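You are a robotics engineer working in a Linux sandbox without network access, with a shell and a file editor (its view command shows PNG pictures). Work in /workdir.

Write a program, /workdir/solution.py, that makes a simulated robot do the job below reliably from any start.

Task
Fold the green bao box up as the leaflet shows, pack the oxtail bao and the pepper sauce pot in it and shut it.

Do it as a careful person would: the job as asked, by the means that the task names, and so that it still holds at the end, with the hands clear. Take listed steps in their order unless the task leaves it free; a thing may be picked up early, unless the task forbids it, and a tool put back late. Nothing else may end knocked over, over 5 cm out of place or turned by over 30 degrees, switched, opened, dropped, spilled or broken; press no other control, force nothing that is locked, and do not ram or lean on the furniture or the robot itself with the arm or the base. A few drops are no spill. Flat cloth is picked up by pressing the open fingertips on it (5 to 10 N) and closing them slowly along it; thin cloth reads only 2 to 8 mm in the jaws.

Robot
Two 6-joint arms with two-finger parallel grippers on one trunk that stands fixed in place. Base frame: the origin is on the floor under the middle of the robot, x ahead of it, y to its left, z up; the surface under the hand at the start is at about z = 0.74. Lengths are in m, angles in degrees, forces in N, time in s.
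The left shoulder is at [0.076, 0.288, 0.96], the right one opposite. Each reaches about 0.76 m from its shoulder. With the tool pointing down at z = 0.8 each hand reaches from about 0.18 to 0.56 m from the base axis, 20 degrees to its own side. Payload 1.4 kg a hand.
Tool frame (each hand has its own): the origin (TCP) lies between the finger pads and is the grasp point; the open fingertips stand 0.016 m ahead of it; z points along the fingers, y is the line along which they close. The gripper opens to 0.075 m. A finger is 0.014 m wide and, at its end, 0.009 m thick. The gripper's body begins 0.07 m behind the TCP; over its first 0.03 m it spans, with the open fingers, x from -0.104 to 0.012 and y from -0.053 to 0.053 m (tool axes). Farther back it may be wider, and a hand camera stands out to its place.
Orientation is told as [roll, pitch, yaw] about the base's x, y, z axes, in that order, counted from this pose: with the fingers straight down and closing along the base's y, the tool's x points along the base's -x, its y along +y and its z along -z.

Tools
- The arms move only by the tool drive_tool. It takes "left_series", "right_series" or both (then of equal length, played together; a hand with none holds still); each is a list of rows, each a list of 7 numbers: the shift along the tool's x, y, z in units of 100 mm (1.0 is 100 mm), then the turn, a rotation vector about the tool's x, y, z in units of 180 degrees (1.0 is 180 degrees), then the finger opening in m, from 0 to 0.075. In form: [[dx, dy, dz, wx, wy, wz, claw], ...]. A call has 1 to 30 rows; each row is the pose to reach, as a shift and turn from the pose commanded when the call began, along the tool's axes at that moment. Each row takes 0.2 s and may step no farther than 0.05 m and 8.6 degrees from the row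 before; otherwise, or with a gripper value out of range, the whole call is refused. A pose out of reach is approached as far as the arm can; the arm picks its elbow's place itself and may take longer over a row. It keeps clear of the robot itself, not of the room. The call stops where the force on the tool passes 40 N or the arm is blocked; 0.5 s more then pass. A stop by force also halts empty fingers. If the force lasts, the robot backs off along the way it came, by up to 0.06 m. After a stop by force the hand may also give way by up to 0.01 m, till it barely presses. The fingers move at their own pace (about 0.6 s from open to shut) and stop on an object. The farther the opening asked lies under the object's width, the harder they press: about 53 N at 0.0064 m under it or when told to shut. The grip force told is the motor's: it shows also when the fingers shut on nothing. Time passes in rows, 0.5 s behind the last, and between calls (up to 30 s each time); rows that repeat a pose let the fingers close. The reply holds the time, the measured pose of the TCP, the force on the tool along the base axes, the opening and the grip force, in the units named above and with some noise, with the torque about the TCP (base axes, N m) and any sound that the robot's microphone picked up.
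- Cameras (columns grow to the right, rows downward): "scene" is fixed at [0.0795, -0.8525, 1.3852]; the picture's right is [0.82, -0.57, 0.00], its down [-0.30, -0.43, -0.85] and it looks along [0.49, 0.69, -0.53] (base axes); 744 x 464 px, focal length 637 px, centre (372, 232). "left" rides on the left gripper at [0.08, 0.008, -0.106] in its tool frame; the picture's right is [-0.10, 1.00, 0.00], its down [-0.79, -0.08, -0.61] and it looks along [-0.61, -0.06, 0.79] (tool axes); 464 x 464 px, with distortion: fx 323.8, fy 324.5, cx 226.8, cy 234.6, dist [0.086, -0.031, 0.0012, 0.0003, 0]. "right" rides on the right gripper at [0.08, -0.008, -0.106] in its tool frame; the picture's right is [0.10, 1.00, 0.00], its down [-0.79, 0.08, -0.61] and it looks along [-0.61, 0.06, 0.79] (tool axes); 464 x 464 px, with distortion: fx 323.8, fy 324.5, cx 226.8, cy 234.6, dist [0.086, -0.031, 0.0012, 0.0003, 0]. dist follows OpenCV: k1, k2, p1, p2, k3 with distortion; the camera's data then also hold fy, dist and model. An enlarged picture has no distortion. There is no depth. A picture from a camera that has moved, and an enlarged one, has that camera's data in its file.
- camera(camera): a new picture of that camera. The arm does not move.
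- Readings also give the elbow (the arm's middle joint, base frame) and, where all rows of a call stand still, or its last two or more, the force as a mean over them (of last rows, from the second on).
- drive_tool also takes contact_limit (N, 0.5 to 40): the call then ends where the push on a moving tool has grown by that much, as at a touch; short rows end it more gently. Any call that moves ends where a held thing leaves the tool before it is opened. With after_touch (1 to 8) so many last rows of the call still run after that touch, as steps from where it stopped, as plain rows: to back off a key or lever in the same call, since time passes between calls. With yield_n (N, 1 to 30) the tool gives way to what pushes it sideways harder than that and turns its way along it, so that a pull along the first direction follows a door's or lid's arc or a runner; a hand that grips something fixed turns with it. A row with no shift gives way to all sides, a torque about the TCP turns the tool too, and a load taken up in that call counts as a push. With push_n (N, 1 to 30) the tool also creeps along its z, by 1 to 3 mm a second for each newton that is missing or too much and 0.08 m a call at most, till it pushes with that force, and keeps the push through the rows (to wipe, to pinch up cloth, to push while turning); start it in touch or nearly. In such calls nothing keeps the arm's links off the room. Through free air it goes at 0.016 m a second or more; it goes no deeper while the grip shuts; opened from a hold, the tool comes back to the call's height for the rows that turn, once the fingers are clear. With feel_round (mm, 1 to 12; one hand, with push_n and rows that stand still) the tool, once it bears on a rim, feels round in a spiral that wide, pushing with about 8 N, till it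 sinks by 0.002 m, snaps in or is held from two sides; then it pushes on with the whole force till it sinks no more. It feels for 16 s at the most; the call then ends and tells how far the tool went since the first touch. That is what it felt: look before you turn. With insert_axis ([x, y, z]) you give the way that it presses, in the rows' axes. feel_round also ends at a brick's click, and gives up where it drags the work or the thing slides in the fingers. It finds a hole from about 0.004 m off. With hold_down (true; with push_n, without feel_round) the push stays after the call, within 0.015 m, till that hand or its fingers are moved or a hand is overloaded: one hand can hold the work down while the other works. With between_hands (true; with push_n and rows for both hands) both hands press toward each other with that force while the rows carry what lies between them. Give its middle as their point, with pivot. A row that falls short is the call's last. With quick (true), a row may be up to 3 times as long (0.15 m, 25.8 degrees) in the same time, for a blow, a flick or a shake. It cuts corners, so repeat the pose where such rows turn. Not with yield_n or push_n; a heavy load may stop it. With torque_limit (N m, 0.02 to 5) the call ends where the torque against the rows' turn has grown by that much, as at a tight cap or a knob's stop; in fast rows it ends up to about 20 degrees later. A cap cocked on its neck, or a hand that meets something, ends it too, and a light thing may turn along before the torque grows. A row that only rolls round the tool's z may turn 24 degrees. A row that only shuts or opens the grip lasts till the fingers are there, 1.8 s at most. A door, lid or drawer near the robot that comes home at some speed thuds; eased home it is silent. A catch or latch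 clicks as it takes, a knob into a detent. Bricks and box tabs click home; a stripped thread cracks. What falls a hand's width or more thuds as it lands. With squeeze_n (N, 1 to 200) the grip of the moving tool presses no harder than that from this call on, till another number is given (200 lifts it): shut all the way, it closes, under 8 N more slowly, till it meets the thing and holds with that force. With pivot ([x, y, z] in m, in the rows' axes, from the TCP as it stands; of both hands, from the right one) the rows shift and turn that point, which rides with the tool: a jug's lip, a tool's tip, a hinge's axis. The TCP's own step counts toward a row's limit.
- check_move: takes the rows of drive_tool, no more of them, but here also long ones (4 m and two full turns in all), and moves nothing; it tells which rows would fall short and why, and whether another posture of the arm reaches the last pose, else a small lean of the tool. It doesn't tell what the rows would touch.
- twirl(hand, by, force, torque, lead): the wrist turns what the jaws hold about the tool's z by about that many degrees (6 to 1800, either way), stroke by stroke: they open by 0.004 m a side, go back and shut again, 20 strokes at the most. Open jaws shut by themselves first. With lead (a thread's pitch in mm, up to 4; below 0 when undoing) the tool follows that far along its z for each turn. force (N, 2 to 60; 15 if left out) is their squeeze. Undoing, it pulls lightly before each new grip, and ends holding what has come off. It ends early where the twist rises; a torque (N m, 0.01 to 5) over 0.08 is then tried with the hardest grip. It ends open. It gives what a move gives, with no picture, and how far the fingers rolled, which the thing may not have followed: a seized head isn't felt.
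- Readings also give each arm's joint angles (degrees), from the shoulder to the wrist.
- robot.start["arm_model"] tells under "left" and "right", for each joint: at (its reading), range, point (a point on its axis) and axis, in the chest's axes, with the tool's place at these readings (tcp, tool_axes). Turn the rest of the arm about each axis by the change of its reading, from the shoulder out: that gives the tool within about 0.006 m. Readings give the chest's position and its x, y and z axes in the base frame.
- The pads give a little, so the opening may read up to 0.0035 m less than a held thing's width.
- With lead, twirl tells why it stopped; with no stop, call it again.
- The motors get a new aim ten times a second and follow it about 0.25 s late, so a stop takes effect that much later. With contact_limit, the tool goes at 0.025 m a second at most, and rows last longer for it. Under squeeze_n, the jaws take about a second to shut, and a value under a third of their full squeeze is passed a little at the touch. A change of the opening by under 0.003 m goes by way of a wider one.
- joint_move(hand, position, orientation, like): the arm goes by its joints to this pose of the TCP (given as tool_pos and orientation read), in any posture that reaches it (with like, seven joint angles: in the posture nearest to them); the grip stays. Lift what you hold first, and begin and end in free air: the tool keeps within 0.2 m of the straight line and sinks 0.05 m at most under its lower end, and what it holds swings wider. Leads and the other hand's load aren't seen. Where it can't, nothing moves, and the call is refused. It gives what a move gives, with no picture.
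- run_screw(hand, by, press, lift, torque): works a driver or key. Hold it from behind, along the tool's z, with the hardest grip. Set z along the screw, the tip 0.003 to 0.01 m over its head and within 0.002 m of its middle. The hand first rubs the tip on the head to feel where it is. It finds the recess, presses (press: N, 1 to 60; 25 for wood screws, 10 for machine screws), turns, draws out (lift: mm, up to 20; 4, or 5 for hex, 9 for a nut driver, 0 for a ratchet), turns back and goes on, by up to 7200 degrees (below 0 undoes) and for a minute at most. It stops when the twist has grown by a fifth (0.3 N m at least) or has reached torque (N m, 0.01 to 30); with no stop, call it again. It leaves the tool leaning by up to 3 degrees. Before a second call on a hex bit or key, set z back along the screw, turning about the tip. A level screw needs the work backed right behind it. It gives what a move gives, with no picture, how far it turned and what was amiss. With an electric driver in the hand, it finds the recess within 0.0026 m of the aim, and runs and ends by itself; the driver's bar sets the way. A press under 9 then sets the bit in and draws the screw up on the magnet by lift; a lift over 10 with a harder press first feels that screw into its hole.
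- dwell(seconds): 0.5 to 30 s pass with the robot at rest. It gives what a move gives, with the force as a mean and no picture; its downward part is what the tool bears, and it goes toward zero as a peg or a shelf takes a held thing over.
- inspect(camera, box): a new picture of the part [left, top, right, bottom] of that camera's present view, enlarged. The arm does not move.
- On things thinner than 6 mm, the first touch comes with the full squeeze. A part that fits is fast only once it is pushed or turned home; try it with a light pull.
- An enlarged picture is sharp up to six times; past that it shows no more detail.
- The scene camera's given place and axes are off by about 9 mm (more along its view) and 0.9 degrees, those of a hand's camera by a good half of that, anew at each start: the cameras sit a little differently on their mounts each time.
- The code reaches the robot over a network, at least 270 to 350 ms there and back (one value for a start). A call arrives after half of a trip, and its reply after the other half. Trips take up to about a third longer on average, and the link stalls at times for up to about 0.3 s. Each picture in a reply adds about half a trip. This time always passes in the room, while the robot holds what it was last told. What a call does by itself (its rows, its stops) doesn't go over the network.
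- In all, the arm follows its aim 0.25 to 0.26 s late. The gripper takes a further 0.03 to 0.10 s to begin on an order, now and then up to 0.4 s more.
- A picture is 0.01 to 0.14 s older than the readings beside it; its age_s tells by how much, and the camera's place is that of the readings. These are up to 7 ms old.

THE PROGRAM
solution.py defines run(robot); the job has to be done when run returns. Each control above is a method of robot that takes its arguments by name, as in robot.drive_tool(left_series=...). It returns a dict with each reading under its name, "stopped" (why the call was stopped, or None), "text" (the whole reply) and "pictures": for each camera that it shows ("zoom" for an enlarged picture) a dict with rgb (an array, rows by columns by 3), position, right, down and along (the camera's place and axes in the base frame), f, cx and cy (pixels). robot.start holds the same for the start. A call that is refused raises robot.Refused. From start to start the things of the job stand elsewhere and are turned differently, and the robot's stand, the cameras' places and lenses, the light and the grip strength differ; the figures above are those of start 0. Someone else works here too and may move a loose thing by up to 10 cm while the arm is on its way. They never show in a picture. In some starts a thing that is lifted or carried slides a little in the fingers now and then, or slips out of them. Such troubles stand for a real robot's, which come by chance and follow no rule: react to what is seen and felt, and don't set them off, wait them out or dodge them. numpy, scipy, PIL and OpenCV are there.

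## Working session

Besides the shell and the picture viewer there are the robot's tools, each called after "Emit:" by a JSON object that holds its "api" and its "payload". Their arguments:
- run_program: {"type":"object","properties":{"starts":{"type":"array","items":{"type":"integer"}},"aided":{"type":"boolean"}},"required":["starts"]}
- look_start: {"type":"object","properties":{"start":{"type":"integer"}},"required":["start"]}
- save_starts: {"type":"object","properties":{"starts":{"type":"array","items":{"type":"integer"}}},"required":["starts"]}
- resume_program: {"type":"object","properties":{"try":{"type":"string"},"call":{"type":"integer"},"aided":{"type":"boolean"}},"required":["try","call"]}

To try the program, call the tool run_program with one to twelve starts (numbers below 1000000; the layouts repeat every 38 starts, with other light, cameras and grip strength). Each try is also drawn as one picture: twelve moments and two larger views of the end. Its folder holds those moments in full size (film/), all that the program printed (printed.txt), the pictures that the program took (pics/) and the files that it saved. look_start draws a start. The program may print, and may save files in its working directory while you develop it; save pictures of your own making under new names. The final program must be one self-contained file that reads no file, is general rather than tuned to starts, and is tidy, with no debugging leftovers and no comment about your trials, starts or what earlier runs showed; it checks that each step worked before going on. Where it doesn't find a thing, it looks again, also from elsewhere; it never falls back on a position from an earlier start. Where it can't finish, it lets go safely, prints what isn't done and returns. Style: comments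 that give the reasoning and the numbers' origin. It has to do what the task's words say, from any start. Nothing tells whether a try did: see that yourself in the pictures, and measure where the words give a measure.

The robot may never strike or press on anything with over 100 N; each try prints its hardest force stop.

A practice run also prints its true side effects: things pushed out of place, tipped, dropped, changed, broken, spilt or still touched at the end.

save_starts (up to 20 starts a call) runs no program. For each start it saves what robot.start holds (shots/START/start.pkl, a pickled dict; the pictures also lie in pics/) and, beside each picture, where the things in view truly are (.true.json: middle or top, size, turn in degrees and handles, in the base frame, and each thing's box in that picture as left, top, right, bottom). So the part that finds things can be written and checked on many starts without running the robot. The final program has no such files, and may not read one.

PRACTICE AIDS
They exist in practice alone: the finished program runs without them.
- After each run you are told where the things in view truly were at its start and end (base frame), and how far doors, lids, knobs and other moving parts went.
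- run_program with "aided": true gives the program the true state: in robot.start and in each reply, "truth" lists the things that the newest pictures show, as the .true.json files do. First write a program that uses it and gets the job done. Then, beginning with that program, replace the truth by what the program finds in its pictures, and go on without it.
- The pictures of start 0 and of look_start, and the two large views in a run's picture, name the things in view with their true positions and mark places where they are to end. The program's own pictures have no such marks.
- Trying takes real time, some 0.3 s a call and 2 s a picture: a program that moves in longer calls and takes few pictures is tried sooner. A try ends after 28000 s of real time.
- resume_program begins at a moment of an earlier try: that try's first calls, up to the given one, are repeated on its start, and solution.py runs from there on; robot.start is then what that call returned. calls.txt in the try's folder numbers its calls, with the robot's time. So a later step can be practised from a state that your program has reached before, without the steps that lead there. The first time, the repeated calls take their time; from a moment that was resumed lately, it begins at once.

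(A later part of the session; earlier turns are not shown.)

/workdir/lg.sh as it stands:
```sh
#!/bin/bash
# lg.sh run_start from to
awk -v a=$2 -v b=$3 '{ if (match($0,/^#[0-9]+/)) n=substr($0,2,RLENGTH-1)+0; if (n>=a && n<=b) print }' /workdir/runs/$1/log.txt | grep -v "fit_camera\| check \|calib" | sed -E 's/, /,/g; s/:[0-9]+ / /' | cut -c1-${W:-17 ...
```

Emit:
{"api": "run_program", "payload": {"starts": [85,87,88,89,90,91,92,77], "aided": true}}

```text
start 85: the program ran to its end; ended at 1517 s after 631 calls; force stops 0; side effects: none; picture: runs/087_start85/film.png
truly, at the start (base frame, m): green bao box middle [0.392, 0.109, 0.741], turned -101.0 degrees; oxtail bao middle [0.52, 0.366, 0.761], turned -9.0 degrees; green bao box inside top [0.396, 0.109, 0.742], turned -101.0 degrees; pepper sauce pot middle [0.51, -0.288, 0.756], turned -129.0 degrees; green bao box left inner wall middle [0.431, 0.301, 0.741], turned to 0.0 degrees (shut 90.0, open 0.0); green bao box left wall top middle [0.424, 0.266, 0.741], turned to 0.0 degrees (shut 90.0, open 0.0); green bao box left front ear middle [0.328, 0.238, 0.741], turned to -0.0 degrees (shut 90.0, open 0.0); green bao box left outer wall middle [0.417, 0.231, 0.741], turned to -0.0 degrees (shut 90.0, open 0.0); square curry jar middle [0.505, -0.72, 0.79], turned -98.0 degrees; green bao box right inner wall middle [0.353, -0.082, 0.741], turned to 0.0 degrees (shut 90.0, open 0.0); square allspice jar middle [0.595, -0.67, 0.79], turned -82.0 degrees
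truly, at the end (base frame, m): green bao box middle [0.487, -0.019, 0.741], turned -67.0 degrees; oxtail bao middle [0.463, 0.011, 0.763], turned -49.0 degrees; pepper sauce pot middle [0.505, -0.064, 0.758], turned -15.0 degrees; green bao box left lid wing middle [0.462, 0.061, 0.845], turned to 89.4 degrees (shut 90.0, open 0.0); green bao box left wall top middle [0.452, 0.063, 0.808], turned to 84.6 degrees (shut 90.0, open 0.0); green bao box left outer wall middle [0.451, 0.065, 0.775], turned to 89.6 degrees (shut 90.0, open 0.0); green bao box left inner wall middle [0.453, 0.06, 0.776], turned to 94.8 degrees (shut 90.0, open 0.0); green bao box left back ear middle [0.481, 0.075, 0.773], turned to 89.5 degrees (shut 90.0, open 0.0); green bao box right lid wing middle [0.528, -0.093, 0.845], turned to 86.3 degrees (shut 90.0, open 0.0); green bao box right wall top middle [0.522, -0.1, 0.808], turned to 88.5 degrees (shut 90.0, open 0.0); green bao box tuck flap middle [0.468, -0.027, 0.92], turned to 32.3 degrees (shut 90.0, open 0.0); green bao box right outer wall middle [0.523, -0.102, 0.775], turned to 89.6 degrees (shut 90.0, open 0.0); green bao box lid middle [0.515, -0.007, 0.857], turned to 28.2 degrees (shut 90.0, open 0.0); green bao box front wall middle [0.436, -0.041, 0.774], turned to 90.3 degrees (shut 90.0, open 0.0); green bao box back wall middle [0.539, 0.003, 0.775], turned to 89.6 degrees (shut 90.0, open 0.0); leaflet middle [0.804, -0.248, 0.873], turned -93.0 degrees
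truly, parts that move: green bao box left inner wall turns from 90 (shut) to 0 (open) degrees: 0 at the start, 0 to 133.1 on the way, 94.8 at the end; green bao box left wall top turns from 90 (shut) to 0 (open) degrees: 0 at the start, -0.5 to 87.6 on the way, 84.6 at the end; green bao box left front ear turns from 90 (shut) to 0 (open) degrees: -0 at the start, -6.8 to 166.7 on the way, 89.5 at the end; green bao box left outer wall turns from 90 (shut) to 0 (open) degrees: -0 at the start, -0.6 to 90.4 on the way, 89.6 at the end; green bao box right inner wall turns from 90 (shut) to 0 (open) degrees: 0 at the start, -0.3 to 107.4 on the way, 90.9 at the end; green bao box front wall turns from 90 (shut) to 0 (open) degrees: 0 at the start, 0 to 144.1 on the way, 90.3 at the end; green bao box right front ear turns from 90 (shut) to 0 (open) degrees: -0 at the start, -6.8 to 160.8 on the way, 89.5 at the end; green bao box left back ear turns from 90 (shut) to 0 (open) degrees: 0 at the start, -15.4 to 165.1 on the way, 89.5 at the end

start 87: the program ran to its end; ended at 1451 s after 630 calls; force stops 0; side effects: none; picture: runs/087_start87/film.png
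truly, at the start (base frame, m): green bao box middle [0.453, -0.028, 0.741], turned -79.0 degrees; oxtail bao middle [0.588, 0.203, 0.761], turned 63.0 degrees; green bao box inside top [0.456, -0.027, 0.742], turned -79.0 degrees; pepper sauce pot middle [0.563, -0.352, 0.756], turned 124.0 degrees; green bao box left inner wall middle [0.414, 0.164, 0.741], turned to 0.0 degrees (shut 90.0, open 0.0); green bao box right front ear middle [0.389, -0.156, 0.741], turned to -0.0 degrees (shut 90.0, open 0.0); green bao box right inner wall middle [0.491, -0.22, 0.741], turned to 0.0 degrees (shut 90.0, open 0.0); green bao box left wall top middle [0.421, 0.129, 0.741], turned to 0.0 degrees (shut 90.0, open 0.0); green bao box right wall top middle [0.484, -0.185, 0.741], turned to 0.0 degrees (shut 90.0, open 0.0)
truly, at the end (base frame, m): green bao box middle [0.589, -0.009, 0.741], turned -68.0 degrees; oxtail bao middle [0.558, 0.025, 0.763], turned 106.0 degrees; pepper sauce pot middle [0.602, -0.06, 0.758], turned 168.0 degrees; green bao box left lid wing middle [0.563, 0.071, 0.843], turned to 89.1 degrees (shut 90.0, open 0.0); green bao box left wall top middle [0.555, 0.074, 0.808], turned to 84.2 degrees (shut 90.0, open 0.0); green bao box tuck flap middle [0.562, -0.019, 0.912], turned to 40.9 degrees (shut 90.0, open 0.0); green bao box left outer wall middle [0.554, 0.076, 0.775], turned to 89.6 degrees (shut 90.0, open 0.0); green bao box left inner wall middle [0.556, 0.071, 0.776], turned to 95.1 degrees (shut 90.0, open 0.0); green bao box right front ear middle [0.593, -0.102, 0.773], turned to 89.5 degrees (shut 90.0, open 0.0); green bao box right lid wing middle [0.625, -0.083, 0.843], turned to 89.8 degrees (shut 90.0, open 0.0); green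 bao box front wall middle [0.537, -0.03, 0.774], turned to 90.2 degrees (shut 90.0, open 0.0); green bao box right wall top middle [0.622, -0.091, 0.808], turned to 87.5 degrees (shut 90.0, open 0.0); green bao box left back ear middle [0.584, 0.085, 0.773], turned to 89.5 degrees (shut 90.0, open 0.0); green bao box right outer wall middle [0.623, -0.093, 0.775], turned to 89.6 degrees (shut 90.0, open 0.0); green bao box right inner wall middle [0.621, -0.088, 0.775], turned to 91.9 degrees (shut 90.0, open 0.0); green bao box lid middle [0.615, 0.002, 0.855], turned to 30.8 degrees (shut 90.0, open 0.0)
truly, parts that move: green bao box left inner wall turns from 90 (shut) to 0 (open) degrees: 0 at the start, 0 to 134.3 on the way, 95.1 at the end; green bao box right front ear turns from 90 (shut) to 0 (open) degrees: -0 at the start, -8.6 to 160.9 on the way, 89.5 at the end; green bao box right inner wall turns from 90 (shut) to 0 (open) degrees: 0 at the start, 0 to 107.6 on the way, 91.9 at the end; green bao box left wall top turns from 90 (shut) to 0 (open) degrees: 0 at the start, -0.6 to 87.8 on the way, 84.2 at the end; green bao box right wall top turns from 90 (shut) to 0 (open) degrees: 0 at the start, -0.7 to 98.4 on the way, 87.5 at the end; green bao box left front ear turns from 90 (shut) to 0 (open) degrees: -0 at the start, -8.5 to 161.9 on the way, 89.5 at the end; green bao box front wall turns from 90 (shut) to 0 (open) degrees: 0 at the start, 0 to 145.1 on the way, 90.2 at the end; green bao box left outer wall turns from 90 (shut) to 0 (open) degrees: -0 at the start, -0.7 to 90.4 on the way, 89.6 at the end

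start 88: the program ran to its end; ended at 1220 s after 547 calls; force stops 0; side effects: none; picture: runs/087_start88/film.png
truly, at the start (base frame, m): green bao box middle [0.316, 0.012, 0.741], turned -78.0 degrees; oxtail bao middle [0.438, 0.339, 0.761], turned -153.0 degrees; green bao box inside top [0.32, 0.013, 0.742], turned -78.0 degrees; pepper sauce pot middle [0.258, -0.293, 0.756], turned -5.0 degrees; green bao box right outer wall middle [0.342, -0.11, 0.741], turned to -0.0 degrees (shut 90.0, open 0.0); green bao box right wall top middle [0.35, -0.145, 0.741], turned to 0.0 degrees (shut 90.0, open 0.0); green bao box right front ear middle [0.254, -0.117, 0.741], turned to -0.0 degrees (shut 90.0, open 0.0); green bao box right inner wall middle [0.357, -0.179, 0.741], turned to 0.0 degrees (shut 90.0, open 0.0); green bao box right back ear middle [0.426, -0.08, 0.741], turned to 0.0 degrees (shut 90.0, open 0.0); green bao box front wall middle [0.229, -0.007, 0.741], turned to 0.0 degrees (shut 90.0, open 0.0); green bao box back wall middle [0.404, 0.031, 0.741], turned to -0.0 degrees (shut 90.0, open 0.0); green bao box left outer wall middle [0.29, 0.134, 0.741], turned to -0.0 degrees (shut 90.0, open 0.0); green bao box left wall top middle [0.283, 0.169, 0.741], turned to 0.0 degrees (shut 90.0, open 0.0); green bao box left back ear middle [0.379, 0.141, 0.741], turned to 0.0 degrees (shut 90.0, open 0.0); green bao box left inner wall middle [0.275, 0.203, 0.741], turned to 0.0 degrees (shut 90.0, open 0.0); green bao box right lid wing middle [0.514, -0.056, 0.741], turned to 0.0 degrees (shut 90.0, open 0.0)
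truly, at the end (base frame, m): green bao box middle [0.426, 0.012, 0.741], turned -87.0 degrees; green bao box right wall top middle [0.43, -0.076, 0.808], turned to 88.8 degrees (shut 90.0, open 0.0); green bao box left wall top middle [0.422, 0.101, 0.808], turned to 85.0 degrees (shut 90.0, open 0.0); green bao box left outer wall middle [0.422, 0.103, 0.775], turned to 89.6 degrees (shut 90.0, open 0.0); green bao box right outer wall middle [0.43, -0.078, 0.775], turned to 89.6 degrees (shut 90.0, open 0.0); green bao box right front ear middle [0.399, -0.077, 0.773], turned to 89.5 degrees (shut 90.0, open 0.0); green bao box left lid wing middle [0.423, 0.095, 0.781], turned to 89.2 degrees (shut 90.0, open 0.0); green bao box right lid wing middle [0.431, -0.07, 0.781], turned to 89.9 degrees (shut 90.0, open 0.0); green bao box left inner wall middle [0.422, 0.098, 0.775], turned to 94.4 degrees (shut 90.0, open 0.0); green bao box right inner wall middle [0.43, -0.073, 0.775], turned to 90.6 degrees (shut 90.0, open 0.0); green bao box lid middle [0.427, 0.013, 0.806], turned to 92.2 degrees (shut 90.0, open 0.0); green bao box front wall middle [0.37, 0.01, 0.774], turned to 89.9 degrees (shut 90.0, open 0.0); green bao box tuck flap middle [0.372, 0.01, 0.773], turned to 87.3 degrees (shut 90.0, open 0.0); green bao box back wall middle [0.482, 0.015, 0.775], turned to 89.9 degrees (shut 90.0, open 0.0); leaflet middle [0.72, -0.265, 0.873], turned -91.0 degrees
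truly, parts that move: green bao box right outer wall turns from 90 (shut) to 0 (open) degrees: -0 at the start, -2.1 to 89.9 on the way, 89.6 at the end; green bao box right wall top turns from 90 (shut) to 0 (open) degrees: 0 at the start, -0.7 to 94.8 on the way, 88.8 at the end; green bao box right front ear turns from 90 (shut) to 0 (open) degrees: -0 at the start, -6.9 to 168.8 on the way, 89.5 at the end; green bao box right inner wall turns from 90 (shut) to 0 (open) degrees: 0 at the start, 0 to 108.8 on the way, 90.6 at the end; green bao box right back ear turns from 90 (shut) to 0 (open) degrees: 0 at the start, -19.7 to 164.9 on the way, 89.5 at the end; green bao box front wall turns from 90 (shut) to 0 (open) degrees: 0 at the start, 0 to 144.2 on the way, 89.9 at the end; green bao box back wall turns from 90 (shut) to 0 (open) degrees: -0 at the start, -0 to 149.3 on the way, 89.9 at the end; green bao box left outer wall turns from 90 (shut) to 0 (open) degrees: -0 at the start, -0.7 to 90.4 on the way, 89.6 at the end

start 89: the program ran to its end; ended at 1361 s after 557 calls; force stops 0; side effects: none; picture: runs/087_start89/film.png
truly, at the start (base frame, m): green bao box middle [0.428, -0.012, 0.741], turned -121.0 degrees; oxtail bao middle [0.597, 0.315, 0.761], turned 38.0 degrees; green bao box inside top [0.431, -0.014, 0.742], turned -121.0 degrees; pepper sauce pot middle [0.429, -0.342, 0.756], turned -51.0 degrees; square curry jar middle [0.505, -0.82, 0.79], turned -98.0 degrees; square allspice jar middle [0.595, -0.77, 0.79], turned -82.0 degrees; green bao box right inner wall middle [0.328, -0.181, 0.741], turned to 0.0 degrees (shut 90.0, open 0.0); green bao box left front ear middle [0.41, 0.13, 0.741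], turned to -0.0 degrees (shut 90.0, open 0.0); green bao box right wall top middle [0.346, -0.15, 0.741], turned to 0.0 degrees (shut 90.0, open 0.0); green bao box right lid wing middle [0.527, -0.196, 0.741], turned to 0.0 degrees (shut 90.0, open 0.0)
truly, at the end (base frame, m): green bao box middle [0.458, 0.032, 0.741], turned -60.0 degrees; oxtail bao middle [0.44, 0.061, 0.763], turned -48.0 degrees; pepper sauce pot middle [0.484, -0.011, 0.758], turned 5.0 degrees; green bao box left lid wing middle [0.422, 0.108, 0.843], turned to 87.5 degrees (shut 90.0, open 0.0); green bao box left wall top middle [0.413, 0.108, 0.808], turned to 87.7 degrees (shut 90.0, open 0.0); green bao box left back ear middle [0.441, 0.124, 0.774], turned to 89.5 degrees (shut 90.0, open 0.0); green bao box left outer wall middle [0.412, 0.11, 0.775], turned to 89.6 degrees (shut 90.0, open 0.0); green bao box left inner wall middle [0.415, 0.106, 0.775], turned to 91.6 degrees (shut 90.0, open 0.0); green bao box tuck flap middle [0.438, 0.02, 0.92], turned to 24.2 degrees (shut 90.0, open 0.0); green bao box lid middle [0.484, 0.047, 0.855], turned to 32.0 degrees (shut 90.0, open 0.0); green bao box right lid wing middle [0.507, -0.036, 0.843], turned to 89.8 degrees (shut 90.0, open 0.0); green bao box right front ear middle [0.476, -0.061, 0.773], turned to 89.5 degrees (shut 90.0, open 0.0); green bao box right wall top middle [0.503, -0.045, 0.808], turned to 88.7 degrees (shut 90.0, open 0.0); green bao box back wall middle [0.507, 0.06, 0.775], turned to 88.5 degrees (shut 90.0, open 0.0); green bao box right outer wall middle [0.504, -0.047, 0.775], turned to 89.6 degrees (shut 90.0, open 0.0); green bao box right inner wall middle [0.502, -0.042, 0.775], turned to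 90.6 degrees (shut 90.0, open 0.0)
truly, parts that move: green bao box right inner wall turns from 90 (shut) to 0 (open) degrees: 0 at the start, 0 to 108 on the way, 90.6 at the end; green bao box left front ear turns from 90 (shut) to 0 (open) degrees: -0 at the start, -7.7 to 163.6 on the way, 89.5 at the end; green bao box right wall top turns from 90 (shut) to 0 (open) degrees: 0 at the start, -0.7 to 98.8 on the way, 88.7 at the end; green bao box right lid wing turns from 90 (shut) to 0 (open) degrees: 0 at the start, -0.9 to 164.9 on the way, 89.8 at the end; green bao box front wall turns from 90 (shut) to 0 (open) degrees: 0 at the start, 0 to 144.7 on the way, 89.2 at the end; green bao box right front ear turns from 90 (shut) to 0 (open) degrees: -0 at the start, -7.7 to 165.5 on the way, 89.5 at the end; green bao box right outer wall turns from 90 (shut) to 0 (open) degrees: -0 at the start, -2.8 to 90.1 on the way, 89.6 at the end; green bao box left outer wall turns from 90 (shut) to 0 (open) degrees: -0 at the start, -0.7 to 90.4 on the way, 89.6 at the end

start 90: the program ran to its end; ended at 457 s after 207 calls; force stops 0; side effects: none; picture: runs/087_start90/film.png
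truly, at the start (base frame, m): green bao box middle [0.396, 0.047, 0.741], turned -66.0 degrees; oxtail bao middle [0.46, 0.339, 0.761], turned 97.0 degrees; green bao box inside top [0.399, 0.049, 0.742], turned -66.0 degrees; pepper sauce pot middle [0.551, -0.407, 0.756], turned 119.0 degrees; green bao box left front ear middle [0.27, 0.116, 0.741], turned to -0.0 degrees (shut 90.0, open 0.0); green bao box left outer wall middle [0.346, 0.161, 0.741], turned to -0.0 degrees (shut 90.0, open 0.0); green bao box left wall top middle [0.332, 0.194, 0.741], turned to 0.0 degrees (shut 90.0, open 0.0); green bao box left inner wall middle [0.317, 0.226, 0.741], turned to 0.0 degrees (shut 90.0, open 0.0); green bao box front wall middle [0.314, 0.011, 0.741], turned to 0.0 degrees (shut 90.0, open 0.0); green bao box left back ear middle [0.431, 0.186, 0.741], turned to 0.0 degrees (shut 90.0, open 0.0); green bao box back wall middle [0.478, 0.083, 0.741], turned to -0.0 degrees (shut 90.0, open 0.0); green bao box right front ear middle [0.361, -0.092, 0.741], turned to -0.0 degrees (shut 90.0, open 0.0); green bao box left lid wing middle [0.516, 0.217, 0.741], turned to 0.0 degrees (shut 90.0, open 0.0); green bao box right outer wall middle [0.446, -0.067, 0.741], turned to -0.0 degrees (shut 90.0, open 0.0); green bao box lid middle [0.559, 0.118, 0.741], turned to -0.0 degrees (shut 90.0, open 0.0); green bao box right back ear middle [0.522, -0.022, 0.741], turned to 0.0 degrees (shut 90.0, open 0.0)
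truly, at the end (base frame, m): green bao box middle [0.395, -0.044, 0.755], turned -54.0 degrees; oxtail bao middle [0.4, 0.506, 0.761], turned 117.0 degrees; green bao box inside top [0.398, -0.042, 0.755], turned -54.0 degrees; pepper sauce pot middle [0.387, -0.401, 0.756], turned 119.0 degrees; green bao box right front ear middle [0.392, -0.186, 0.777], turned to 0.0 degrees (shut 90.0, open 0.0); green bao box right wall top middle [0.489, -0.174, 0.755], turned to -0.1 degrees (shut 90.0, open 0.0); green bao box right outer wall middle [0.468, -0.145, 0.755], turned to 0.1 degrees (shut 90.0, open 0.0); green bao box right inner wall middle [0.509, -0.203, 0.755], turned to -0.0 degrees (shut 90.0, open 0.0); green bao box front wall middle [0.325, -0.094, 0.777], turned to -0.0 degrees (shut 90.0, open 0.0); green bao box left lid wing middle [0.476, 0.147, 0.745], turned to -6.8 degrees (shut 90.0, open 0.0); green bao box left back ear middle [0.399, 0.098, 0.743], turned to -0.5 degrees (shut 90.0, open 0.0); green bao box left inner wall middle [0.281, 0.115, 0.755], turned to 0.3 degrees (shut 90.0, open 0.0); green bao box left wall top middle [0.301, 0.086, 0.755], turned to 0.1 degrees (shut 90.0, open 0.0); green bao box left outer wall middle [0.322, 0.057, 0.755], turned to -0.0 degrees (shut 90.0, open 0.0); green bao box right back ear middle [0.531, -0.086, 0.743], turned to -0.3 degrees (shut 90.0, open 0.0); green bao box lid middle [0.538, 0.059, 0.748], turned to -1.9 degrees (shut 90.0, open 0.0)
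truly, parts that move: green bao box left front ear turns from 90 (shut) to 0 (open) degrees: -0 at the start, -0 to 1 on the way, 1 at the end; green bao box left outer wall turns from 90 (shut) to 0 (open) degrees: -0 at the start, -0.5 to 0.3 on the way, -0 at the end; green bao box left wall top turns from 90 (shut) to 0 (open) degrees: 0 at the start, -0.1 to 0.1 on the way, 0.1 at the end; green bao box left inner wall turns from 90 (shut) to 0 (open) degrees: 0 at the start, 0 to 0.3 on the way, 0.3 at the end; green bao box front wall turns from 90 (shut) to 0 (open) degrees: 0 at the start, 0 to 0.1 on the way, -0 at the end; green bao box left back ear turns from 90 (shut) to 0 (open) degrees: 0 at the start, -14.4 to 0.1 on the way, -0.5 at the end; green bao box back wall turns from 90 (shut) to 0 (open) degrees: -0 at the start, -0 to 147.6 on the way, 18.5 at the end; green bao box right front ear turns from 90 (shut) to 0 (open) degrees: -0 at the start, -1.5 to 2 on the way, 0 at the end

start 91: the program ran to its end; ended at 1229 s after 547 calls; force stops 0; side effects: none; picture: runs/087_start91/film.png
truly, at the start (base frame, m): green bao box middle [0.378, 0.09, 0.741], turned -94.0 degrees; oxtail bao middle [0.308, 0.349, 0.761], turned 149.0 degrees; green bao box inside top [0.382, 0.089, 0.742], turned -94.0 degrees; pepper sauce pot middle [0.505, -0.253, 0.756], turned -60.0 degrees; green bao box left front ear middle [0.297, 0.208, 0.741], turned to -0.0 degrees (shut 90.0, open 0.0); green bao box left outer wall middle [0.386, 0.214, 0.741], turned to -0.0 degrees (shut 90.0, open 0.0); green bao box left wall top middle [0.388, 0.25, 0.741], turned to 0.0 degrees (shut 90.0, open 0.0); green bao box left inner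 wall middle [0.39, 0.285, 0.741], turned to 0.0 degrees (shut 90.0, open 0.0); green bao box front wall middle [0.289, 0.095, 0.741], turned to 0.0 degrees (shut 90.0, open 0.0); green bao box left back ear middle [0.473, 0.197, 0.741], turned to 0.0 degrees (shut 90.0, open 0.0); square curry jar middle [0.455, -0.72, 0.79], turned -98.0 degrees; square allspice jar middle [0.545, -0.67, 0.79], turned -82.0 degrees; green bao box back wall middle [0.467, 0.084, 0.741], turned to -0.0 degrees (shut 90.0, open 0.0); green bao box right front ear middle [0.283, -0.018, 0.741], turned to -0.0 degrees (shut 90.0, open 0.0); green bao box left lid wing middle [0.563, 0.186, 0.741], turned to 0.0 degrees (shut 90.0, open 0.0); green bao box right outer wall middle [0.37, -0.035, 0.741], turned to -0.0 degrees (shut 90.0, open 0.0)
truly, at the end (base frame, m): green bao box middle [0.404, 0.0, 0.741], turned -89.0 degrees; green bao box right wall top middle [0.405, -0.089, 0.808], turned to 87.6 degrees (shut 90.0, open 0.0); green bao box left wall top middle [0.402, 0.089, 0.808], turned to 85.4 degrees (shut 90.0, open 0.0); green bao box right outer wall middle [0.405, -0.091, 0.775], turned to 89.6 degrees (shut 90.0, open 0.0); green bao box right front ear middle [0.374, -0.089, 0.773], turned to 89.5 degrees (shut 90.0, open 0.0); green bao box right lid wing middle [0.407, -0.083, 0.781], turned to 89.3 degrees (shut 90.0, open 0.0); green bao box right inner wall middle [0.405, -0.086, 0.775], turned to 91.8 degrees (shut 90.0, open 0.0); green bao box left outer wall middle [0.402, 0.091, 0.775], turned to 89.6 degrees (shut 90.0, open 0.0); green bao box left lid wing middle [0.404, 0.083, 0.781], turned to 89.2 degrees (shut 90.0, open 0.0); green bao box left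 inner wall middle [0.402, 0.086, 0.775], turned to 94.0 degrees (shut 90.0, open 0.0); green bao box lid middle [0.405, 0.0, 0.806], turned to 92.3 degrees (shut 90.0, open 0.0); green bao box front wall middle [0.348, -0.001, 0.774], turned to 90.0 degrees (shut 90.0, open 0.0); green bao box tuck flap middle [0.35, -0.001, 0.773], turned to 87.2 degrees (shut 90.0, open 0.0); green bao box back wall middle [0.46, 0.001, 0.775], turned to 89.8 degrees (shut 90.0, open 0.0); leaflet middle [0.71, -0.259, 0.873], turned -102.0 degrees
truly, parts that move: green bao box left front ear turns from 90 (shut) to 0 (open) degrees: -0 at the start, -8.4 to 163.3 on the way, 89.5 at the end; green bao box left outer wall turns from 90 (shut) to 0 (open) degrees: -0 at the start, -0.8 to 90.4 on the way, 89.6 at the end; green bao box left wall top turns from 90 (shut) to 0 (open) degrees: 0 at the start, -0.5 to 87.8 on the way, 85.4 at the end; green bao box left inner wall turns from 90 (shut) to 0 (open) degrees: 0 at the start, 0 to 135.4 on the way, 94 at the end; green bao box front wall turns from 90 (shut) to 0 (open) degrees: 0 at the start, 0 to 145 on the way, 90 at the end; green bao box left back ear turns from 90 (shut) to 0 (open) degrees: 0 at the start, -14 to 162.8 on the way, 89.5 at the end; green bao box back wall turns from 90 (shut) to 0 (open) degrees: -0 at the start, -0 to 147.4 on the way, 89.8 at the end; green bao box right front ear turns from 90 (shut) to 0 (open) degrees: -0 at the start, -8.4 to 163.5 on the way, 89.5 at the end

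start 92: the program ran to its end; ended at 1210 s after 550 calls; force stops 0; side effects: none; picture: runs/087_start92/film.png
truly, at the start (base frame, m): green bao box middle [0.45, 0.075, 0.741], turned -58.0 degrees; oxtail bao middle [0.39, 0.332, 0.761], turned 7.0 degrees; green bao box inside top [0.454, 0.077, 0.742], turned -58.0 degrees; pepper sauce pot middle [0.415, -0.225, 0.756], turned -126.0 degrees; green bao box left inner wall middle [0.346, 0.241, 0.741], turned to 0.0 degrees (shut 90.0, open 0.0); green bao box left wall top middle [0.365, 0.211, 0.741], turned to 0.0 degrees (shut 90.0, open 0.0); green bao box left outer wall middle [0.384, 0.18, 0.741], turned to -0.0 degrees (shut 90.0, open 0.0); green bao box left back ear middle [0.464, 0.218, 0.741], turned to 0.0 degrees (shut 90.0, open 0.0); green bao box left lid wing middle [0.544, 0.262, 0.741], turned to 0.0 degrees (shut 90.0, open 0.0); green bao box left front ear middle [0.315, 0.124, 0.741], turned to -0.0 degrees (shut 90.0, open 0.0); green bao box front wall middle [0.375, 0.028, 0.741], turned to 0.0 degrees (shut 90.0, open 0.0); green bao box right front ear middle [0.436, -0.068, 0.741], turned to -0.0 degrees (shut 90.0, open 0.0); green bao box back wall middle [0.526, 0.123, 0.741], turned to -0.0 degrees (shut 90.0, open 0.0); green bao box lid middle [0.601, 0.17, 0.741], turned to -0.0 degrees (shut 90.0, open 0.0); green bao box right outer wall middle [0.517, -0.03, 0.741], turned to -0.0 degrees (shut 90.0, open 0.0); green bao box right wall top middle [0.536, -0.06, 0.741], turned to 0.0 degrees (shut 90.0, open 0.0)
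truly, at the end (base frame, m): green bao box middle [0.407, 0.002, 0.741], turned -89.0 degrees; oxtail bao middle [0.41, 0.039, 0.763], turned -82.0 degrees; green bao box inside top [0.411, 0.002, 0.742], turned -89.0 degrees; pepper sauce pot middle [0.42, -0.165, 0.756], turned 111.0 degrees; green bao box left lid wing middle [0.471, 0.111, 0.863], turned to -6.3 degrees (shut 90.0, open 0.0); green bao box right lid wing middle [0.473, -0.104, 0.863], turned to -1.3 degrees (shut 90.0, open 0.0); green bao box left wall top middle [0.405, 0.091, 0.808], turned to 85.0 degrees (shut 90.0, open 0.0); green bao box right wall top middle [0.409, -0.087, 0.808], turned to 88.1 degrees (shut 90.0, open 0.0); green bao box left outer wall middle [0.405, 0.093, 0.775], turned to 89.6 degrees (shut 90.0, open 0.0); green bao box right outer wall middle [0.409, -0.089, 0.775], turned to 89.6 degrees (shut 90.0, open 0.0); green bao box right front ear middle [0.375, -0.087, 0.775], turned to 89.5 degrees (shut 90.0, open 0.0); green bao box left inner wall middle [0.405, 0.088, 0.775], turned to 94.4 degrees (shut 90.0, open 0.0); green bao box left front ear middle [0.371, 0.09, 0.775], turned to 89.5 degrees (shut 90.0, open 0.0); green bao box right inner wall middle [0.409, -0.084, 0.775], turned to 92.0 degrees (shut 90.0, open 0.0); green bao box left back ear middle [0.438, 0.091, 0.774], turned to 89.5 degrees (shut 90.0, open 0.0); green bao box right back ear middle [0.441, -0.086, 0.774], turned to 89.5 degrees (shut 90.0, open 0.0)
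truly, parts that move: green bao box left inner wall turns from 90 (shut) to 0 (open) degrees: 0 at the start, 0 to 137 on the way, 94.4 at the end; green bao box left wall top turns from 90 (shut) to 0 (open) degrees: 0 at the start, -0.5 to 87.4 on the way, 85 at the end; green bao box left outer wall turns from 90 (shut) to 0 (open) degrees: -0 at the start, -0.7 to 90.4 on the way, 89.6 at the end; green bao box left back ear turns from 90 (shut) to 0 (open) degrees: 0 at the start, -14.1 to 164.2 on the way, 89.5 at the end; green bao box left lid wing turns from 90 (shut) to 0 (open) degrees: 0 at the start, -37.6 to 48.7 on the way, -6.3 at the end; green bao box left front ear turns from 90 (shut) to 0 (open) degrees: -0 at the start, -9.1 to 163.7 on the way, 89.5 at the end; green bao box front wall turns from 90 (shut) to 0 (open) degrees: 0 at the start, 0 to 145.4 on the way, 85.3 at the end; green bao box right front ear turns from 90 (shut) to 0 (open) degrees: -0 at the start, -9.1 to 164.3 on the way, 89.5 at the end

start 77: the program ran to its end; ended at 1131 s after 506 calls; force stops 0; side effects: none; picture: runs/087_start77/film.png
truly, at the start (base frame, m): green bao box middle [0.349, 0.08, 0.741], turned -90.0 degrees; oxtail bao middle [0.521, 0.307, 0.761], turned -117.0 degrees; green bao box inside top [0.353, 0.079, 0.742], turned -90.0 degrees; pepper sauce pot middle [0.292, -0.232, 0.756], turned 165.0 degrees; green bao box right wall top middle [0.348, -0.081, 0.741], turned to 0.0 degrees (shut 90.0, open 0.0); green bao box right inner wall middle [0.347, -0.116, 0.741], turned to 0.0 degrees (shut 90.0, open 0.0); green bao box right outer wall middle [0.348, -0.045, 0.741], turned to -0.0 degrees (shut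 90.0, open 0.0); green bao box right front ear middle [0.26, -0.033, 0.741], turned to -0.0 degrees (shut 90.0, open 0.0); green bao box right back ear middle [0.436, -0.034, 0.741], turned to 0.0 degrees (shut 90.0, open 0.0); green bao box front wall middle [0.26, 0.08, 0.741], turned to 0.0 degrees (shut 90.0, open 0.0); green bao box back wall middle [0.438, 0.079, 0.741], turned to -0.0 degrees (shut 90.0, open 0.0); green bao box right lid wing middle [0.527, -0.03, 0.741], turned to 0.0 degrees (shut 90.0, open 0.0); green bao box lid middle [0.527, 0.078, 0.741], turned to -0.0 degrees (shut 90.0, open 0.0); green bao box left front ear middle [0.262, 0.193, 0.741], turned to -0.0 degrees (shut 90.0, open 0.0); green bao box left outer wall middle [0.35, 0.204, 0.741], turned to -0.0 degrees (shut 90.0, open 0.0); green bao box left inner wall middle [0.35, 0.275, 0.741], turned to 0.0 degrees (shut 90.0, open 0.0)
truly, at the end (base frame, m): green bao box middle [0.413, 0.001, 0.741], turned -88.0 degrees; green bao box right wall top middle [0.417, -0.087, 0.808], turned to 88.7 degrees (shut 90.0, open 0.0); green bao box left wall top middle [0.409, 0.09, 0.808], turned to 84.7 degrees (shut 90.0, open 0.0); green bao box right outer wall middle [0.417, -0.09, 0.775], turned to 89.6 degrees (shut 90.0, open 0.0); green bao box right lid wing middle [0.42, -0.081, 0.781], turned to 89.2 degrees (shut 90.0, open 0.0); green bao box right inner wall middle [0.416, -0.084, 0.775], turned to 90.7 degrees (shut 90.0, open 0.0); green bao box left outer wall middle [0.409, 0.092, 0.775], turned to 89.6 degrees (shut 90.0, open 0.0); green bao box left front ear middle [0.377, 0.089, 0.773], turned to 89.5 degrees (shut 90.0, open 0.0); green bao box left lid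 wing middle [0.413, 0.084, 0.781], turned to 90.8 degrees (shut 90.0, open 0.0); green bao box left inner wall middle [0.409, 0.087, 0.775], turned to 94.6 degrees (shut 90.0, open 0.0); green bao box lid middle [0.416, 0.002, 0.806], turned to 93.9 degrees (shut 90.0, open 0.0); green bao box front wall middle [0.356, -0.001, 0.774], turned to 89.5 degrees (shut 90.0, open 0.0); green bao box tuck flap middle [0.36, -0.001, 0.773], turned to 85.5 degrees (shut 90.0, open 0.0); green bao box back wall middle [0.47, 0.004, 0.775], turned to 88.2 degrees (shut 90.0, open 0.0); leaflet middle [0.716, -0.278, 0.873], turned -98.0 degrees
truly, parts that move: green bao box right wall top turns from 90 (shut) to 0 (open) degrees: 0 at the start, -0.7 to 97.4 on the way, 88.7 at the end; green bao box right inner wall turns from 90 (shut) to 0 (open) degrees: 0 at the start, 0 to 106.9 on the way, 90.7 at the end; green bao box right outer wall turns from 90 (shut) to 0 (open) degrees: -0 at the start, -2.5 to 89.8 on the way, 89.6 at the end; green bao box right front ear turns from 90 (shut) to 0 (open) degrees: -0 at the start, -8.8 to 163.3 on the way, 89.5 at the end; green bao box right back ear turns from 90 (shut) to 0 (open) degrees: 0 at the start, -14.2 to 162 on the way, 89.5 at the end; green bao box front wall turns from 90 (shut) to 0 (open) degrees: 0 at the start, 0 to 145.2 on the way, 89.5 at the end; green bao box back wall turns from 90 (shut) to 0 (open) degrees: -0 at the start, -0 to 147.5 on the way, 88.2 at the end; green bao box right lid wing turns from 90 (shut) to 0 (open) degrees: 0 at the start, -2.4 to 165.4 on the way, 89.2 at the end
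```

```bash
cd /workdir; for s in 85 87 88 89 90 91 92 77; do echo "## $s $(head -1 runs/087_start$s/sum.txt)"; grep -E "RETREAT|FAILED|DONE|CRASH|FAULT " runs/087_start$s/sum.txt | cut -c1-130; done; for s in 85 87 89; do echo "## $s"; awk '/STAGE shut the lid/{f=1} f' runs/087_start$s/sum.txt | cut -c1-130; done
```

```text
## 85 #0 FAULTS drop:pot:130 outside
#407   RETREAT Stopped('stopped in row 2 (left hand): the held thing left the tool; the commanded pose is now the measured one')
#460 FAULT drop:pot:130
#462   RETREAT Stopped('provoked')
#545 FAULT outside
#626   RETREAT Stopped('a pose was out of reach')
#631 FAILED Failure('the lid could not be opened again') t=1514 real=2862
#631   RETREAT Failure('the lid could not be opened again')
## 87 #0 FAULTS drop:bao:140 shove:lid:25:-10:3
#413 FAULT drop:bao:140
#415   RETREAT Stopped('provoked')
#533 FAULT shove:lid:25:-10:3
#630 FAILED Failure('the lid could not be opened again') t=1451 real=2840
#630   RETREAT Failure('the lid could not be opened again')
## 88 #0 FAULTS drop:bao:200
#416 FAULT drop:bao:200
#418   RETREAT Stopped('provoked')
#547 DONE t=1218 real=2459 cpu=234
## 89 #0 FAULTS outside
#515 FAULT outside
#557 FAILED Failure('the lid could not be opened again') t=1359 real=2646
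#557   RETREAT Failure('the lid could not be opened again')
## 90 #0 FAULTS abort:overfold_back:4 abort:erect_back:1 drop:bao:100
#174 FAULT abort:overfold_back:4
#181   RETREAT Stopped('provoked')
#207 FAILED Failure('the box was not recognised') t=456 real=887
#207   RETREAT Failure('the box was not recognised')
## 91 #0 FAULTS abort:shut_lid:8
#523 FAULT abort:shut_lid:8
#532   RETREAT Stopped('provoked')
#547 DONE t=1227 real=2445 cpu=219
## 92 #0 FAULTS drop:pot:95 outside
#422 FAULT drop:pot:95
#424   RETREAT Stopped('provoked')
#453   RETREAT Stopped('the item is no longer there')
#482   RETREAT Stopped('the item is no longer there')
#502   RETREAT Stopped('the sauce pot was not found')
#522   RETREAT Stopped('the sauce pot was not found')
#542   RETREAT Stopped('the sauce pot was not found')
#550 FAILED Failure('the sauce pot is not packed') t=1210 real=2343
#550   RETREAT Failure('the sauce pot is not packed')
## 77 #0 FAULTS none
#506 DONE t=1130 real=2322 cpu=207
## 85
#545 STAGE shut the lid
#545 shut_lid  t=1294 real=2488
#545 FAULT outside
#563   see (421,-2,-0.4) back=89 lid=53 tuck=34 q81 | err 1.7 0.2
#563 reopen_lid  t=1335 real=2563
#571   see (439,-1,7.6) lid=-4 q83 | err 1.0 0.3 7s
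#571 slide  t=1361 real=2606
#581   see (409,-3,-0.9) tuck=36 rw=87 q82 | err 1.2 0.3 TRUE tuck:32
#581 fold_lid_flaps left t=1385 real=2641
#586   see (410,-1,-0.7) lid=-1 rw=91 q84 | err 0.9 0.3 TRUE rw:86
#591   see (409,-3,-0.7) rw=86 q82 | err 1.4 0.2
#591 shut_lid  t=1406 real=2681
#609   see (429,-3,-2.0) lid=53 tuck=33 rw=91 q82 | err 1.3 0.1 TRUE rt:88 8s
#609 reopen_lid  t=1446 real=2762
#617   see (481,1,25.9) lid=28 lt=83 rt=87 rw=86 q81 | err 2.0 0.0 TRUE li:95 7s
#624   see (481,0,25.8) lid=28 lt=83 rt=87 rw=87 q82 | err 2.1 0.0 12s
#624 reopen_lid  t=1492 real=2837
#626   RETREAT Stopped('a pose was out of reach')
#631   see (481,1,25.8)  q81 | err 2.1 0.0
#631 FAILED Failure('the lid could not be opened again') t=1514 real=2862
#631   RETREAT Failure('the lid could not be opened again')
## 87
#533 STAGE shut the lid
#533 shut_lid  t=1204 real=2402
#533 FAULT shove:lid:25:-10:3
#558   see (483,-2,1.7) lid=39 tuck=54 lw=90 q84 | err 1.4 0.7 13s
#565   see (483,-2,1.7) lid=39 tuck=54 lw=90 q76 | err 1.6 0.6 20s
#565 shut_lid  t=1274 real=2545
#583   see (534,-2,2.6) lid=52 lw=88 rt=84 rw=95 q83 | err 2.5 0.4 TRUE rt:88 rw:91 9s
#590   see (534,-3,2.6) lid=52 rw=96 q80 | err 2.9 0.5 TRUE rw:91 11s
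#590 shut_lid  t=1341 real=2652
#608   see (548,-1,5.8) lid=54 tuck=42 rt=84 q82 | err 2.8 0.4 TRUE rt:88 rw:91 15s
#608 reopen_lid  t=1380 real=2732
#615   see (532,-21,-8.0) lid=34 lw=91 rw=90 q88 | err 2.0 0.9 6s
#615 reopen_lid  t=1413 real=2783
#623   see (587,-20,20.9) front=93 lid=31 lw=86 rt=87 rw=95 q77 | err 3.5 0.6 TRUE rw:90
#630   see (588,-21,21.0) lid=31 lw=89 rt=87 rw=94 q80 | err 3.7 0.5 TRUE rw:90 7s
#630 FAILED Failure('the lid could not be opened again') t=1451 real=2840
#630   RETREAT Failure('the lid could not be opened again')
## 89
#505 STAGE shut the lid
#505 slide  t=1202 real=2370
#515   see (405,-3,-0.9) back=89 tuck=45 q78 | err 0.8 0.4
#515 shut_lid  t=1221 real=2412
#515 FAULT outside
#533   see (405,-3,-0.6) lid=55 tuck=25 q86 | err 0.3 0.0 9s
#533 reopen_lid  t=1260 real=2482
#541   see (446,5,20.2) lid=40 rw=96 q88 | err 1.0 0.2 TRUE rw:90 12s
#548   see (446,5,20.2) lid=39 rw=93 q87 | err 0.7 0.3 29s
#548 reopen_lid  t=1312 real=2585
#550     _m:2159 None {'right hand out of reach, approached as far as the arm can': 'row 20 (row 20: joint 4 at its end (1 is at t
#552     _m:2159 None {'right hand out of reach, approached as far as the arm can': 'row 6 (row 6: joint 6 at its end (1 is at the
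#553     _m:2159 None {'right hand out of reach, approached as far as the arm can': 'row 8 (row 8: joint 4 at its end (1 is at the
#557   see (459,30,30.0) lid=33 rw=89 q87 | err 0.7 0.2
#557 FAILED Failure('the lid could not be opened again') t=1359 real=2646
#557   RETREAT Failure('the lid could not be opened again')
```

```bash
cd /workdir; awk -F'[# ]' '$2>=420' runs/087_start92/sum.txt | cut -c1-130 | head -40; grep "pepper sauce pot" runs/087_start92/log.txt | tail -3; ls runs/087_start92/item_4*.pkl | tr '\n' ' '; cat tv.py
```

```text
#422 FAULT drop:pot:95
#424   RETREAT Stopped('provoked')
#429   see (405,0,1.0)  q80 | err 0.3 0.6 6s
#431   item sauce pot (404,61,0.0) 0.404 true (419,-166,111.3)
#433   item sauce pot (417,-165,0.0) 0.667 true (419,-166,111.3)
#435   item sauce pot (397,-189,0.0) 0.296 true (419,-166,111.3)
#436   item sauce pot (416,-166,0.0) 0.688 true (419,-166,111.3)
#438   item sauce pot (621,-321,0.0) 0.39 true (419,-166,111.3)
#439   item sauce pot (416,-166,0.0) 0.694 true (419,-166,111.3)
#441   item sauce pot (417,-166,0.0) 0.628 true (419,-166,111.3)
#442   item sauce pot (724,-500,0.0) 0.379 true (419,-166,111.3)
#444   item sauce pot (417,-174,0.0) 0.619 true (419,-166,111.3)
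#447   item sauce pot (416,-166,0.0) 0.657 true (419,-166,111.3)
#450   item sauce pot (417,-166,0.0) 0.57 true (419,-166,111.3)
#453   item sauce pot (415,-168,0.0) 0.51 true (419,-166,111.3)
#453   RETREAT Stopped('the item is no longer there')
#458   see (405,0,1.0)  q80 | err 0.6 0.6
#460   item sauce pot (404,61,0.0) 0.392 true (419,-166,111.3)
#462   item sauce pot (417,-165,0.0) 0.609 true (419,-166,111.3)
#464   item sauce pot (396,-189,0.0) 0.282 true (419,-166,111.3)
#465   item sauce pot (416,-166,0.0) 0.686 true (419,-166,111.3)
#467   item sauce pot (399,-176,0.0) 0.368 true (419,-166,111.3)
#468   item sauce pot (416,-166,0.0) 0.696 true (419,-166,111.3)
#470   item sauce pot (417,-166,0.0) 0.646 true (419,-166,111.3)
#471   item sauce pot (723,-498,0.0) 0.368 true (419,-166,111.3)
#473   item sauce pot (418,-174,0.0) 0.614 true (419,-166,111.3)
#476   item sauce pot (416,-168,0.0) 0.661 true (419,-166,111.3)
#479   item sauce pot (416,-168,0.0) 0.565 true (419,-166,111.3)
#482   item sauce pot (414,-168,0.0) 0.509 true (419,-166,111.3)
#482   RETREAT Stopped('the item is no longer there')
#487   see (405,0,1.0)  q81 | err 0.6 0.6
#489   item sauce pot (404,61,0.0) 0.389 true (419,-166,111.3)
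#491   item sauce pot (417,-165,0.0) 0.691 true (419,-166,111.3)
#493   item sauce pot (414,-176,0.0) 0.311 true (419,-166,111.3)
#494   item sauce pot (416,-166,0.0) 0.689 true (419,-166,111.3)
#496   item sauce pot (619,-321,0.0) 0.379 true (419,-166,111.3)
#497   item sauce pot (416,-166,0.0) 0.695 true (419,-166,111.3)
#499   item sauce pot (416,-166,0.0) 0.626 true (419,-166,111.3)
#500   item sauce pot (724,-500,0.0) 0.377 true (419,-166,111.3)
#502   item sauce pot (417,-174,0.0) 0.562 true (419,-166,111.3)
       pepper sauce pot [0.411, -0.045, 0.849] -98.0 9
       pepper sauce pot [0.407, -0.095, 0.85] -98.0 9
       pepper sauce pot [0.42, -0.165, 0.756] 111.0 180
runs/087_start92/item_404.pkl runs/087_start92/item_411.pkl runs/087_start92/item_414.pkl runs/087_start92/item_417.pkl runs/087_start92/item_431.pkl runs/087_start92/item_433.pkl runs/087_start92/item_435.pkl runs/087_start92/item_436.pkl runs/087_start92/item_438.pkl runs/087_start92/item_439.pkl runs/087_start92/item_441.pkl runs/087_start92/item_442.pkl runs/087_start92/item_444.pkl runs/087_start92/item_447.pkl runs/087_start92/item_450.pkl runs/087_start92/item_453.pkl runs/087_start92/item_460.pkl runs/087_start92/item_462.pkl runs/087_start92/item_464.pkl runs/087_start92/item_465.pkl runs/087_start92/item_467.pkl runs/087_start92/item_468.pkl runs/087_start92/item_470.pkl runs/087_start92/item_471.pkl runs/087_start92/item_473.pkl runs/087_start92/item_476.pkl runs/087_start92/item_479.pkl runs/087_start92/item_482.pkl runs/087_start92/item_489.pkl runs/087_start92/item_491.pkl runs/087_start92/item_493.pkl runs/087_start92/item_494.pkl runs/087_start92/item_496.pkl runs/087_start92/item_497.pkl runs/087_start92/item_499.pkl import glob,pickle,time,os,numpy as np,cv2
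G={}
for f in sorted(glob.glob('/workdir/new/?_*.py')): exec(compile(open(f).read(),f,'exec'),G)
globals().update({k:v for k,v in G.items() if not k.startswith('__')})
def load(f):
    d=pickle.load(open(f,'rb')); d['V']=[]
    for p,cam,hulls,play in d['views']:
        p=dict(p); p['rgb']=cv2.imdecode(p['rgb'],1); d['V'].append(View(p,cam,hulls,play))
    return d
def draw(v,*a):
    im=np.clip(v.rgb,0,255).astype(np.uint8)[...,::-1].copy(); im[v.blocked]=im[v.blocked]//2+np.uint8([40,0,0]); return im
def save(im):
    if os.path.exists('v/a.png'): os.remove('v/a.png')
    cv2.imwrite('v/a.png',im)
```

```bash
cd /workdir; W=150 ./lg.sh 087_start85 563 617 | grep -v "fold_lid\|slide\|grip_front"; W=150 ./lg.sh 087_start89 533 541
```

```text
#564 _m R [-69,-110,113] F [2,0,0] w0.0 back=89
       oxtail bao [0.439,0.017,0.763] -69.0 0
       pepper sauce pot [0.451,-0.068,0.758] -35.0 0
#565 _m R [95,-72,191] F [-8,3,-1] w0.0 lid=-24 tuck=29 rw=86 box(445,-19,4.7)
#566 _m R [95,-72,191] F [-2,1,0] w0.0 li=95
#567 _m R [-66,-157,177] F [1,0,0] w0.0 lid=-5 tuck=32
#568 _m R [-76,-212,171] F [1,-1,0] w75.0 
==   see (439,-1,7.6) lid=-4 q83 | err 1.0 0.3 7s
#572 _m R [-56,-64,80] F [0,0,1] w34.7 
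#573 _m R [-57,-37,42] F [-4,-2,2] w34.7 
#574 _m R [-55,-36,42] F [-1,-1,1] w1.4 
#575 _m R [-55,-37,42] F [-1,0,2] w1.4 
       oxtail bao [0.414,0.017,0.763] -77.0 0
       pepper sauce pot [0.414,-0.068,0.759] -44.0 0
#576 _m R [-56,-36,43] F [2,0,0] w1.4  box(415,-19,-3.7)
#577 _m R [-56,-88,115] F [-2,-1,0] w35.5 
#578 _m R [-13,-218,169] F [-1,1,1] w75.1 
==   see (409,-3,-0.9) tuck=36 rw=87 q82 | err 1.2 0.3 TRUE tuck:32
#582 _m R [46,-92,210] F [0,-1,2] w40.0 
#583 _m R [54,-45,200] F [0,0,2] w40.0 
#584 _m R [52,-45,198] F [3,0,0] w0.9 lid=-3 tuck=34
==   see (410,-1,-0.7) lid=-1 rw=91 q84 | err 0.9 0.3 TRUE rw:86
#587 _m R [48,-136,213] F [0,1,-1] w44.7 
#588 _m R [-14,-217,170] F [-1,0,-1] w74.6 
==   see (409,-3,-0.7) rw=86 q82 | err 1.4 0.2
== shut_lid  t=1406 real=2681
#592 _m L [80,48,254] F [3,0,1] w25.9 R [82,-54,259] F [-3,-1,0] w25.6 
#593 _m L [68,52,212] F [3,0,1] w34.8 R [72,-54,217] F [2,1,1] w34.8 lid=0
#594 _m L [59,53,206] F [2,0,0] w46.2 R [62,-54,209] F [1,0,0] w45.6 lid=7 tuck=39
#595 _m L [53,52,196] F [1,0,1] w48.0 R [54,-54,197] F [0,-1,0] w47.5 lid=11 tuck=45
#596 _m L [39,51,181] F [-3,2,1] w42.9 R [44,-54,181] F [2,-1,0] w42.1 lid=16 tuck=70
       oxtail bao [0.424,0.016,0.763] -78.0 0
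       pepper sauce pot [0.425,-0.069,0.758] -44.0 0
#597 _m L [-6,51,159] F [1,1,1] w30.4 R [2,-54,160] F [0,0,1] w30.3 lid=39 tuck=57 box(432,-20,-5.4)
#598 _m L [-31,52,132] F [2,0,1] w30.4 R [-23,-54,133] F [1,1,0] w30.3 lid=58 tuck=49 rw=88 box(436,-21,-5.8)
#599 _m L [-48,53,110] F [2,0,-1] w30.4 R [-38,-54,113] F [0,0,1] w30.3 lid=71 tuck=46
#600 _m L [-55,53,94] F [1,1,1] w34.1 R [-45,-54,99] F [0,1,2] w34.0 lid=78
#601 _m L [-62,51,87] F [0,1,0] w31.9 R [-53,-56,91] F [0,0,1] w31.2 
#602 _m L [-71,49,95] F [0,0,1] w55.3 R [-65,-56,93] F [0,0,0] w55.0 tuck=43
#603 _m L [-77,50,91] F [0,1,1] w70.1 R [-73,-57,89] F [1,1,-1] w70.3  box(435,-20,-4.7)
#604 _m L [-83,49,76] F [1,0,5] w70.4 R [-80,-57,75] F [-2,-1,4] w70.2 lid=89 tuck=21
#605 _m L [-83,52,139] F [0,-1,0] w70.2 R [-75,-58,140] F [4,0,0] w70.3 lid=54 tuck=33
#606 _m L [-49,222,168] F [-1,0,0] w75.2 R [-27,-220,171] F [-2,0,0] w75.0 
==   see (429,-3,-2.0) lid=53 tuck=33 rw=91 q82 | err 1.3 0.1 TRUE rt 8s
== reopen_lid  t=1446 real=2762
#610 _m R [-70,-114,112] F [0,0,0] w0.0 
       oxtail bao [0.463,0.011,0.763] -49.0 0
       pepper sauce pot [0.505,-0.064,0.758] -15.0 0
#611 _m R [33,-89,193] F [-2,2,-1] w0.0 lid=28 rw=86 box(487,-19,23.3)
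#612 _m R [33,-89,193] F [-1,0,0] w0.0 
#613 _m R [-148,-112,180] F [-2,4,0] w0.0 
#614 _m R [-176,-160,173] F [-1,-1,0] w74.9 
==   see (481,1,25.9) lid=28 lt=83 rt=87 rw=86 q81 | err 2.0 0.0 TRUE li 7s
#534 _m R [-77,-111,109] F [0,0,-2] w0.0 lid=54
       oxtail bao [0.433,0.038,0.763] -58.0 0
       pepper sauce pot [0.463,-0.041,0.758] -5.0 0
#535 _m R [59,-92,190] F [-3,1,-1] w0.0 lid=32 tuck=21 box(445,5,20.6)
#536 _m R [59,-92,190] F [-2,1,0] w0.0 
#537 _m R [-121,-137,184] F [-1,3,0] w0.0 tuck=24
#538 _m R [-130,-191,170] F [-1,0,0] w75.1 
==   see (446,5,20.2) lid=40 rw=96 q88 | err 1.0 0.2 TRUE rw 12s
```

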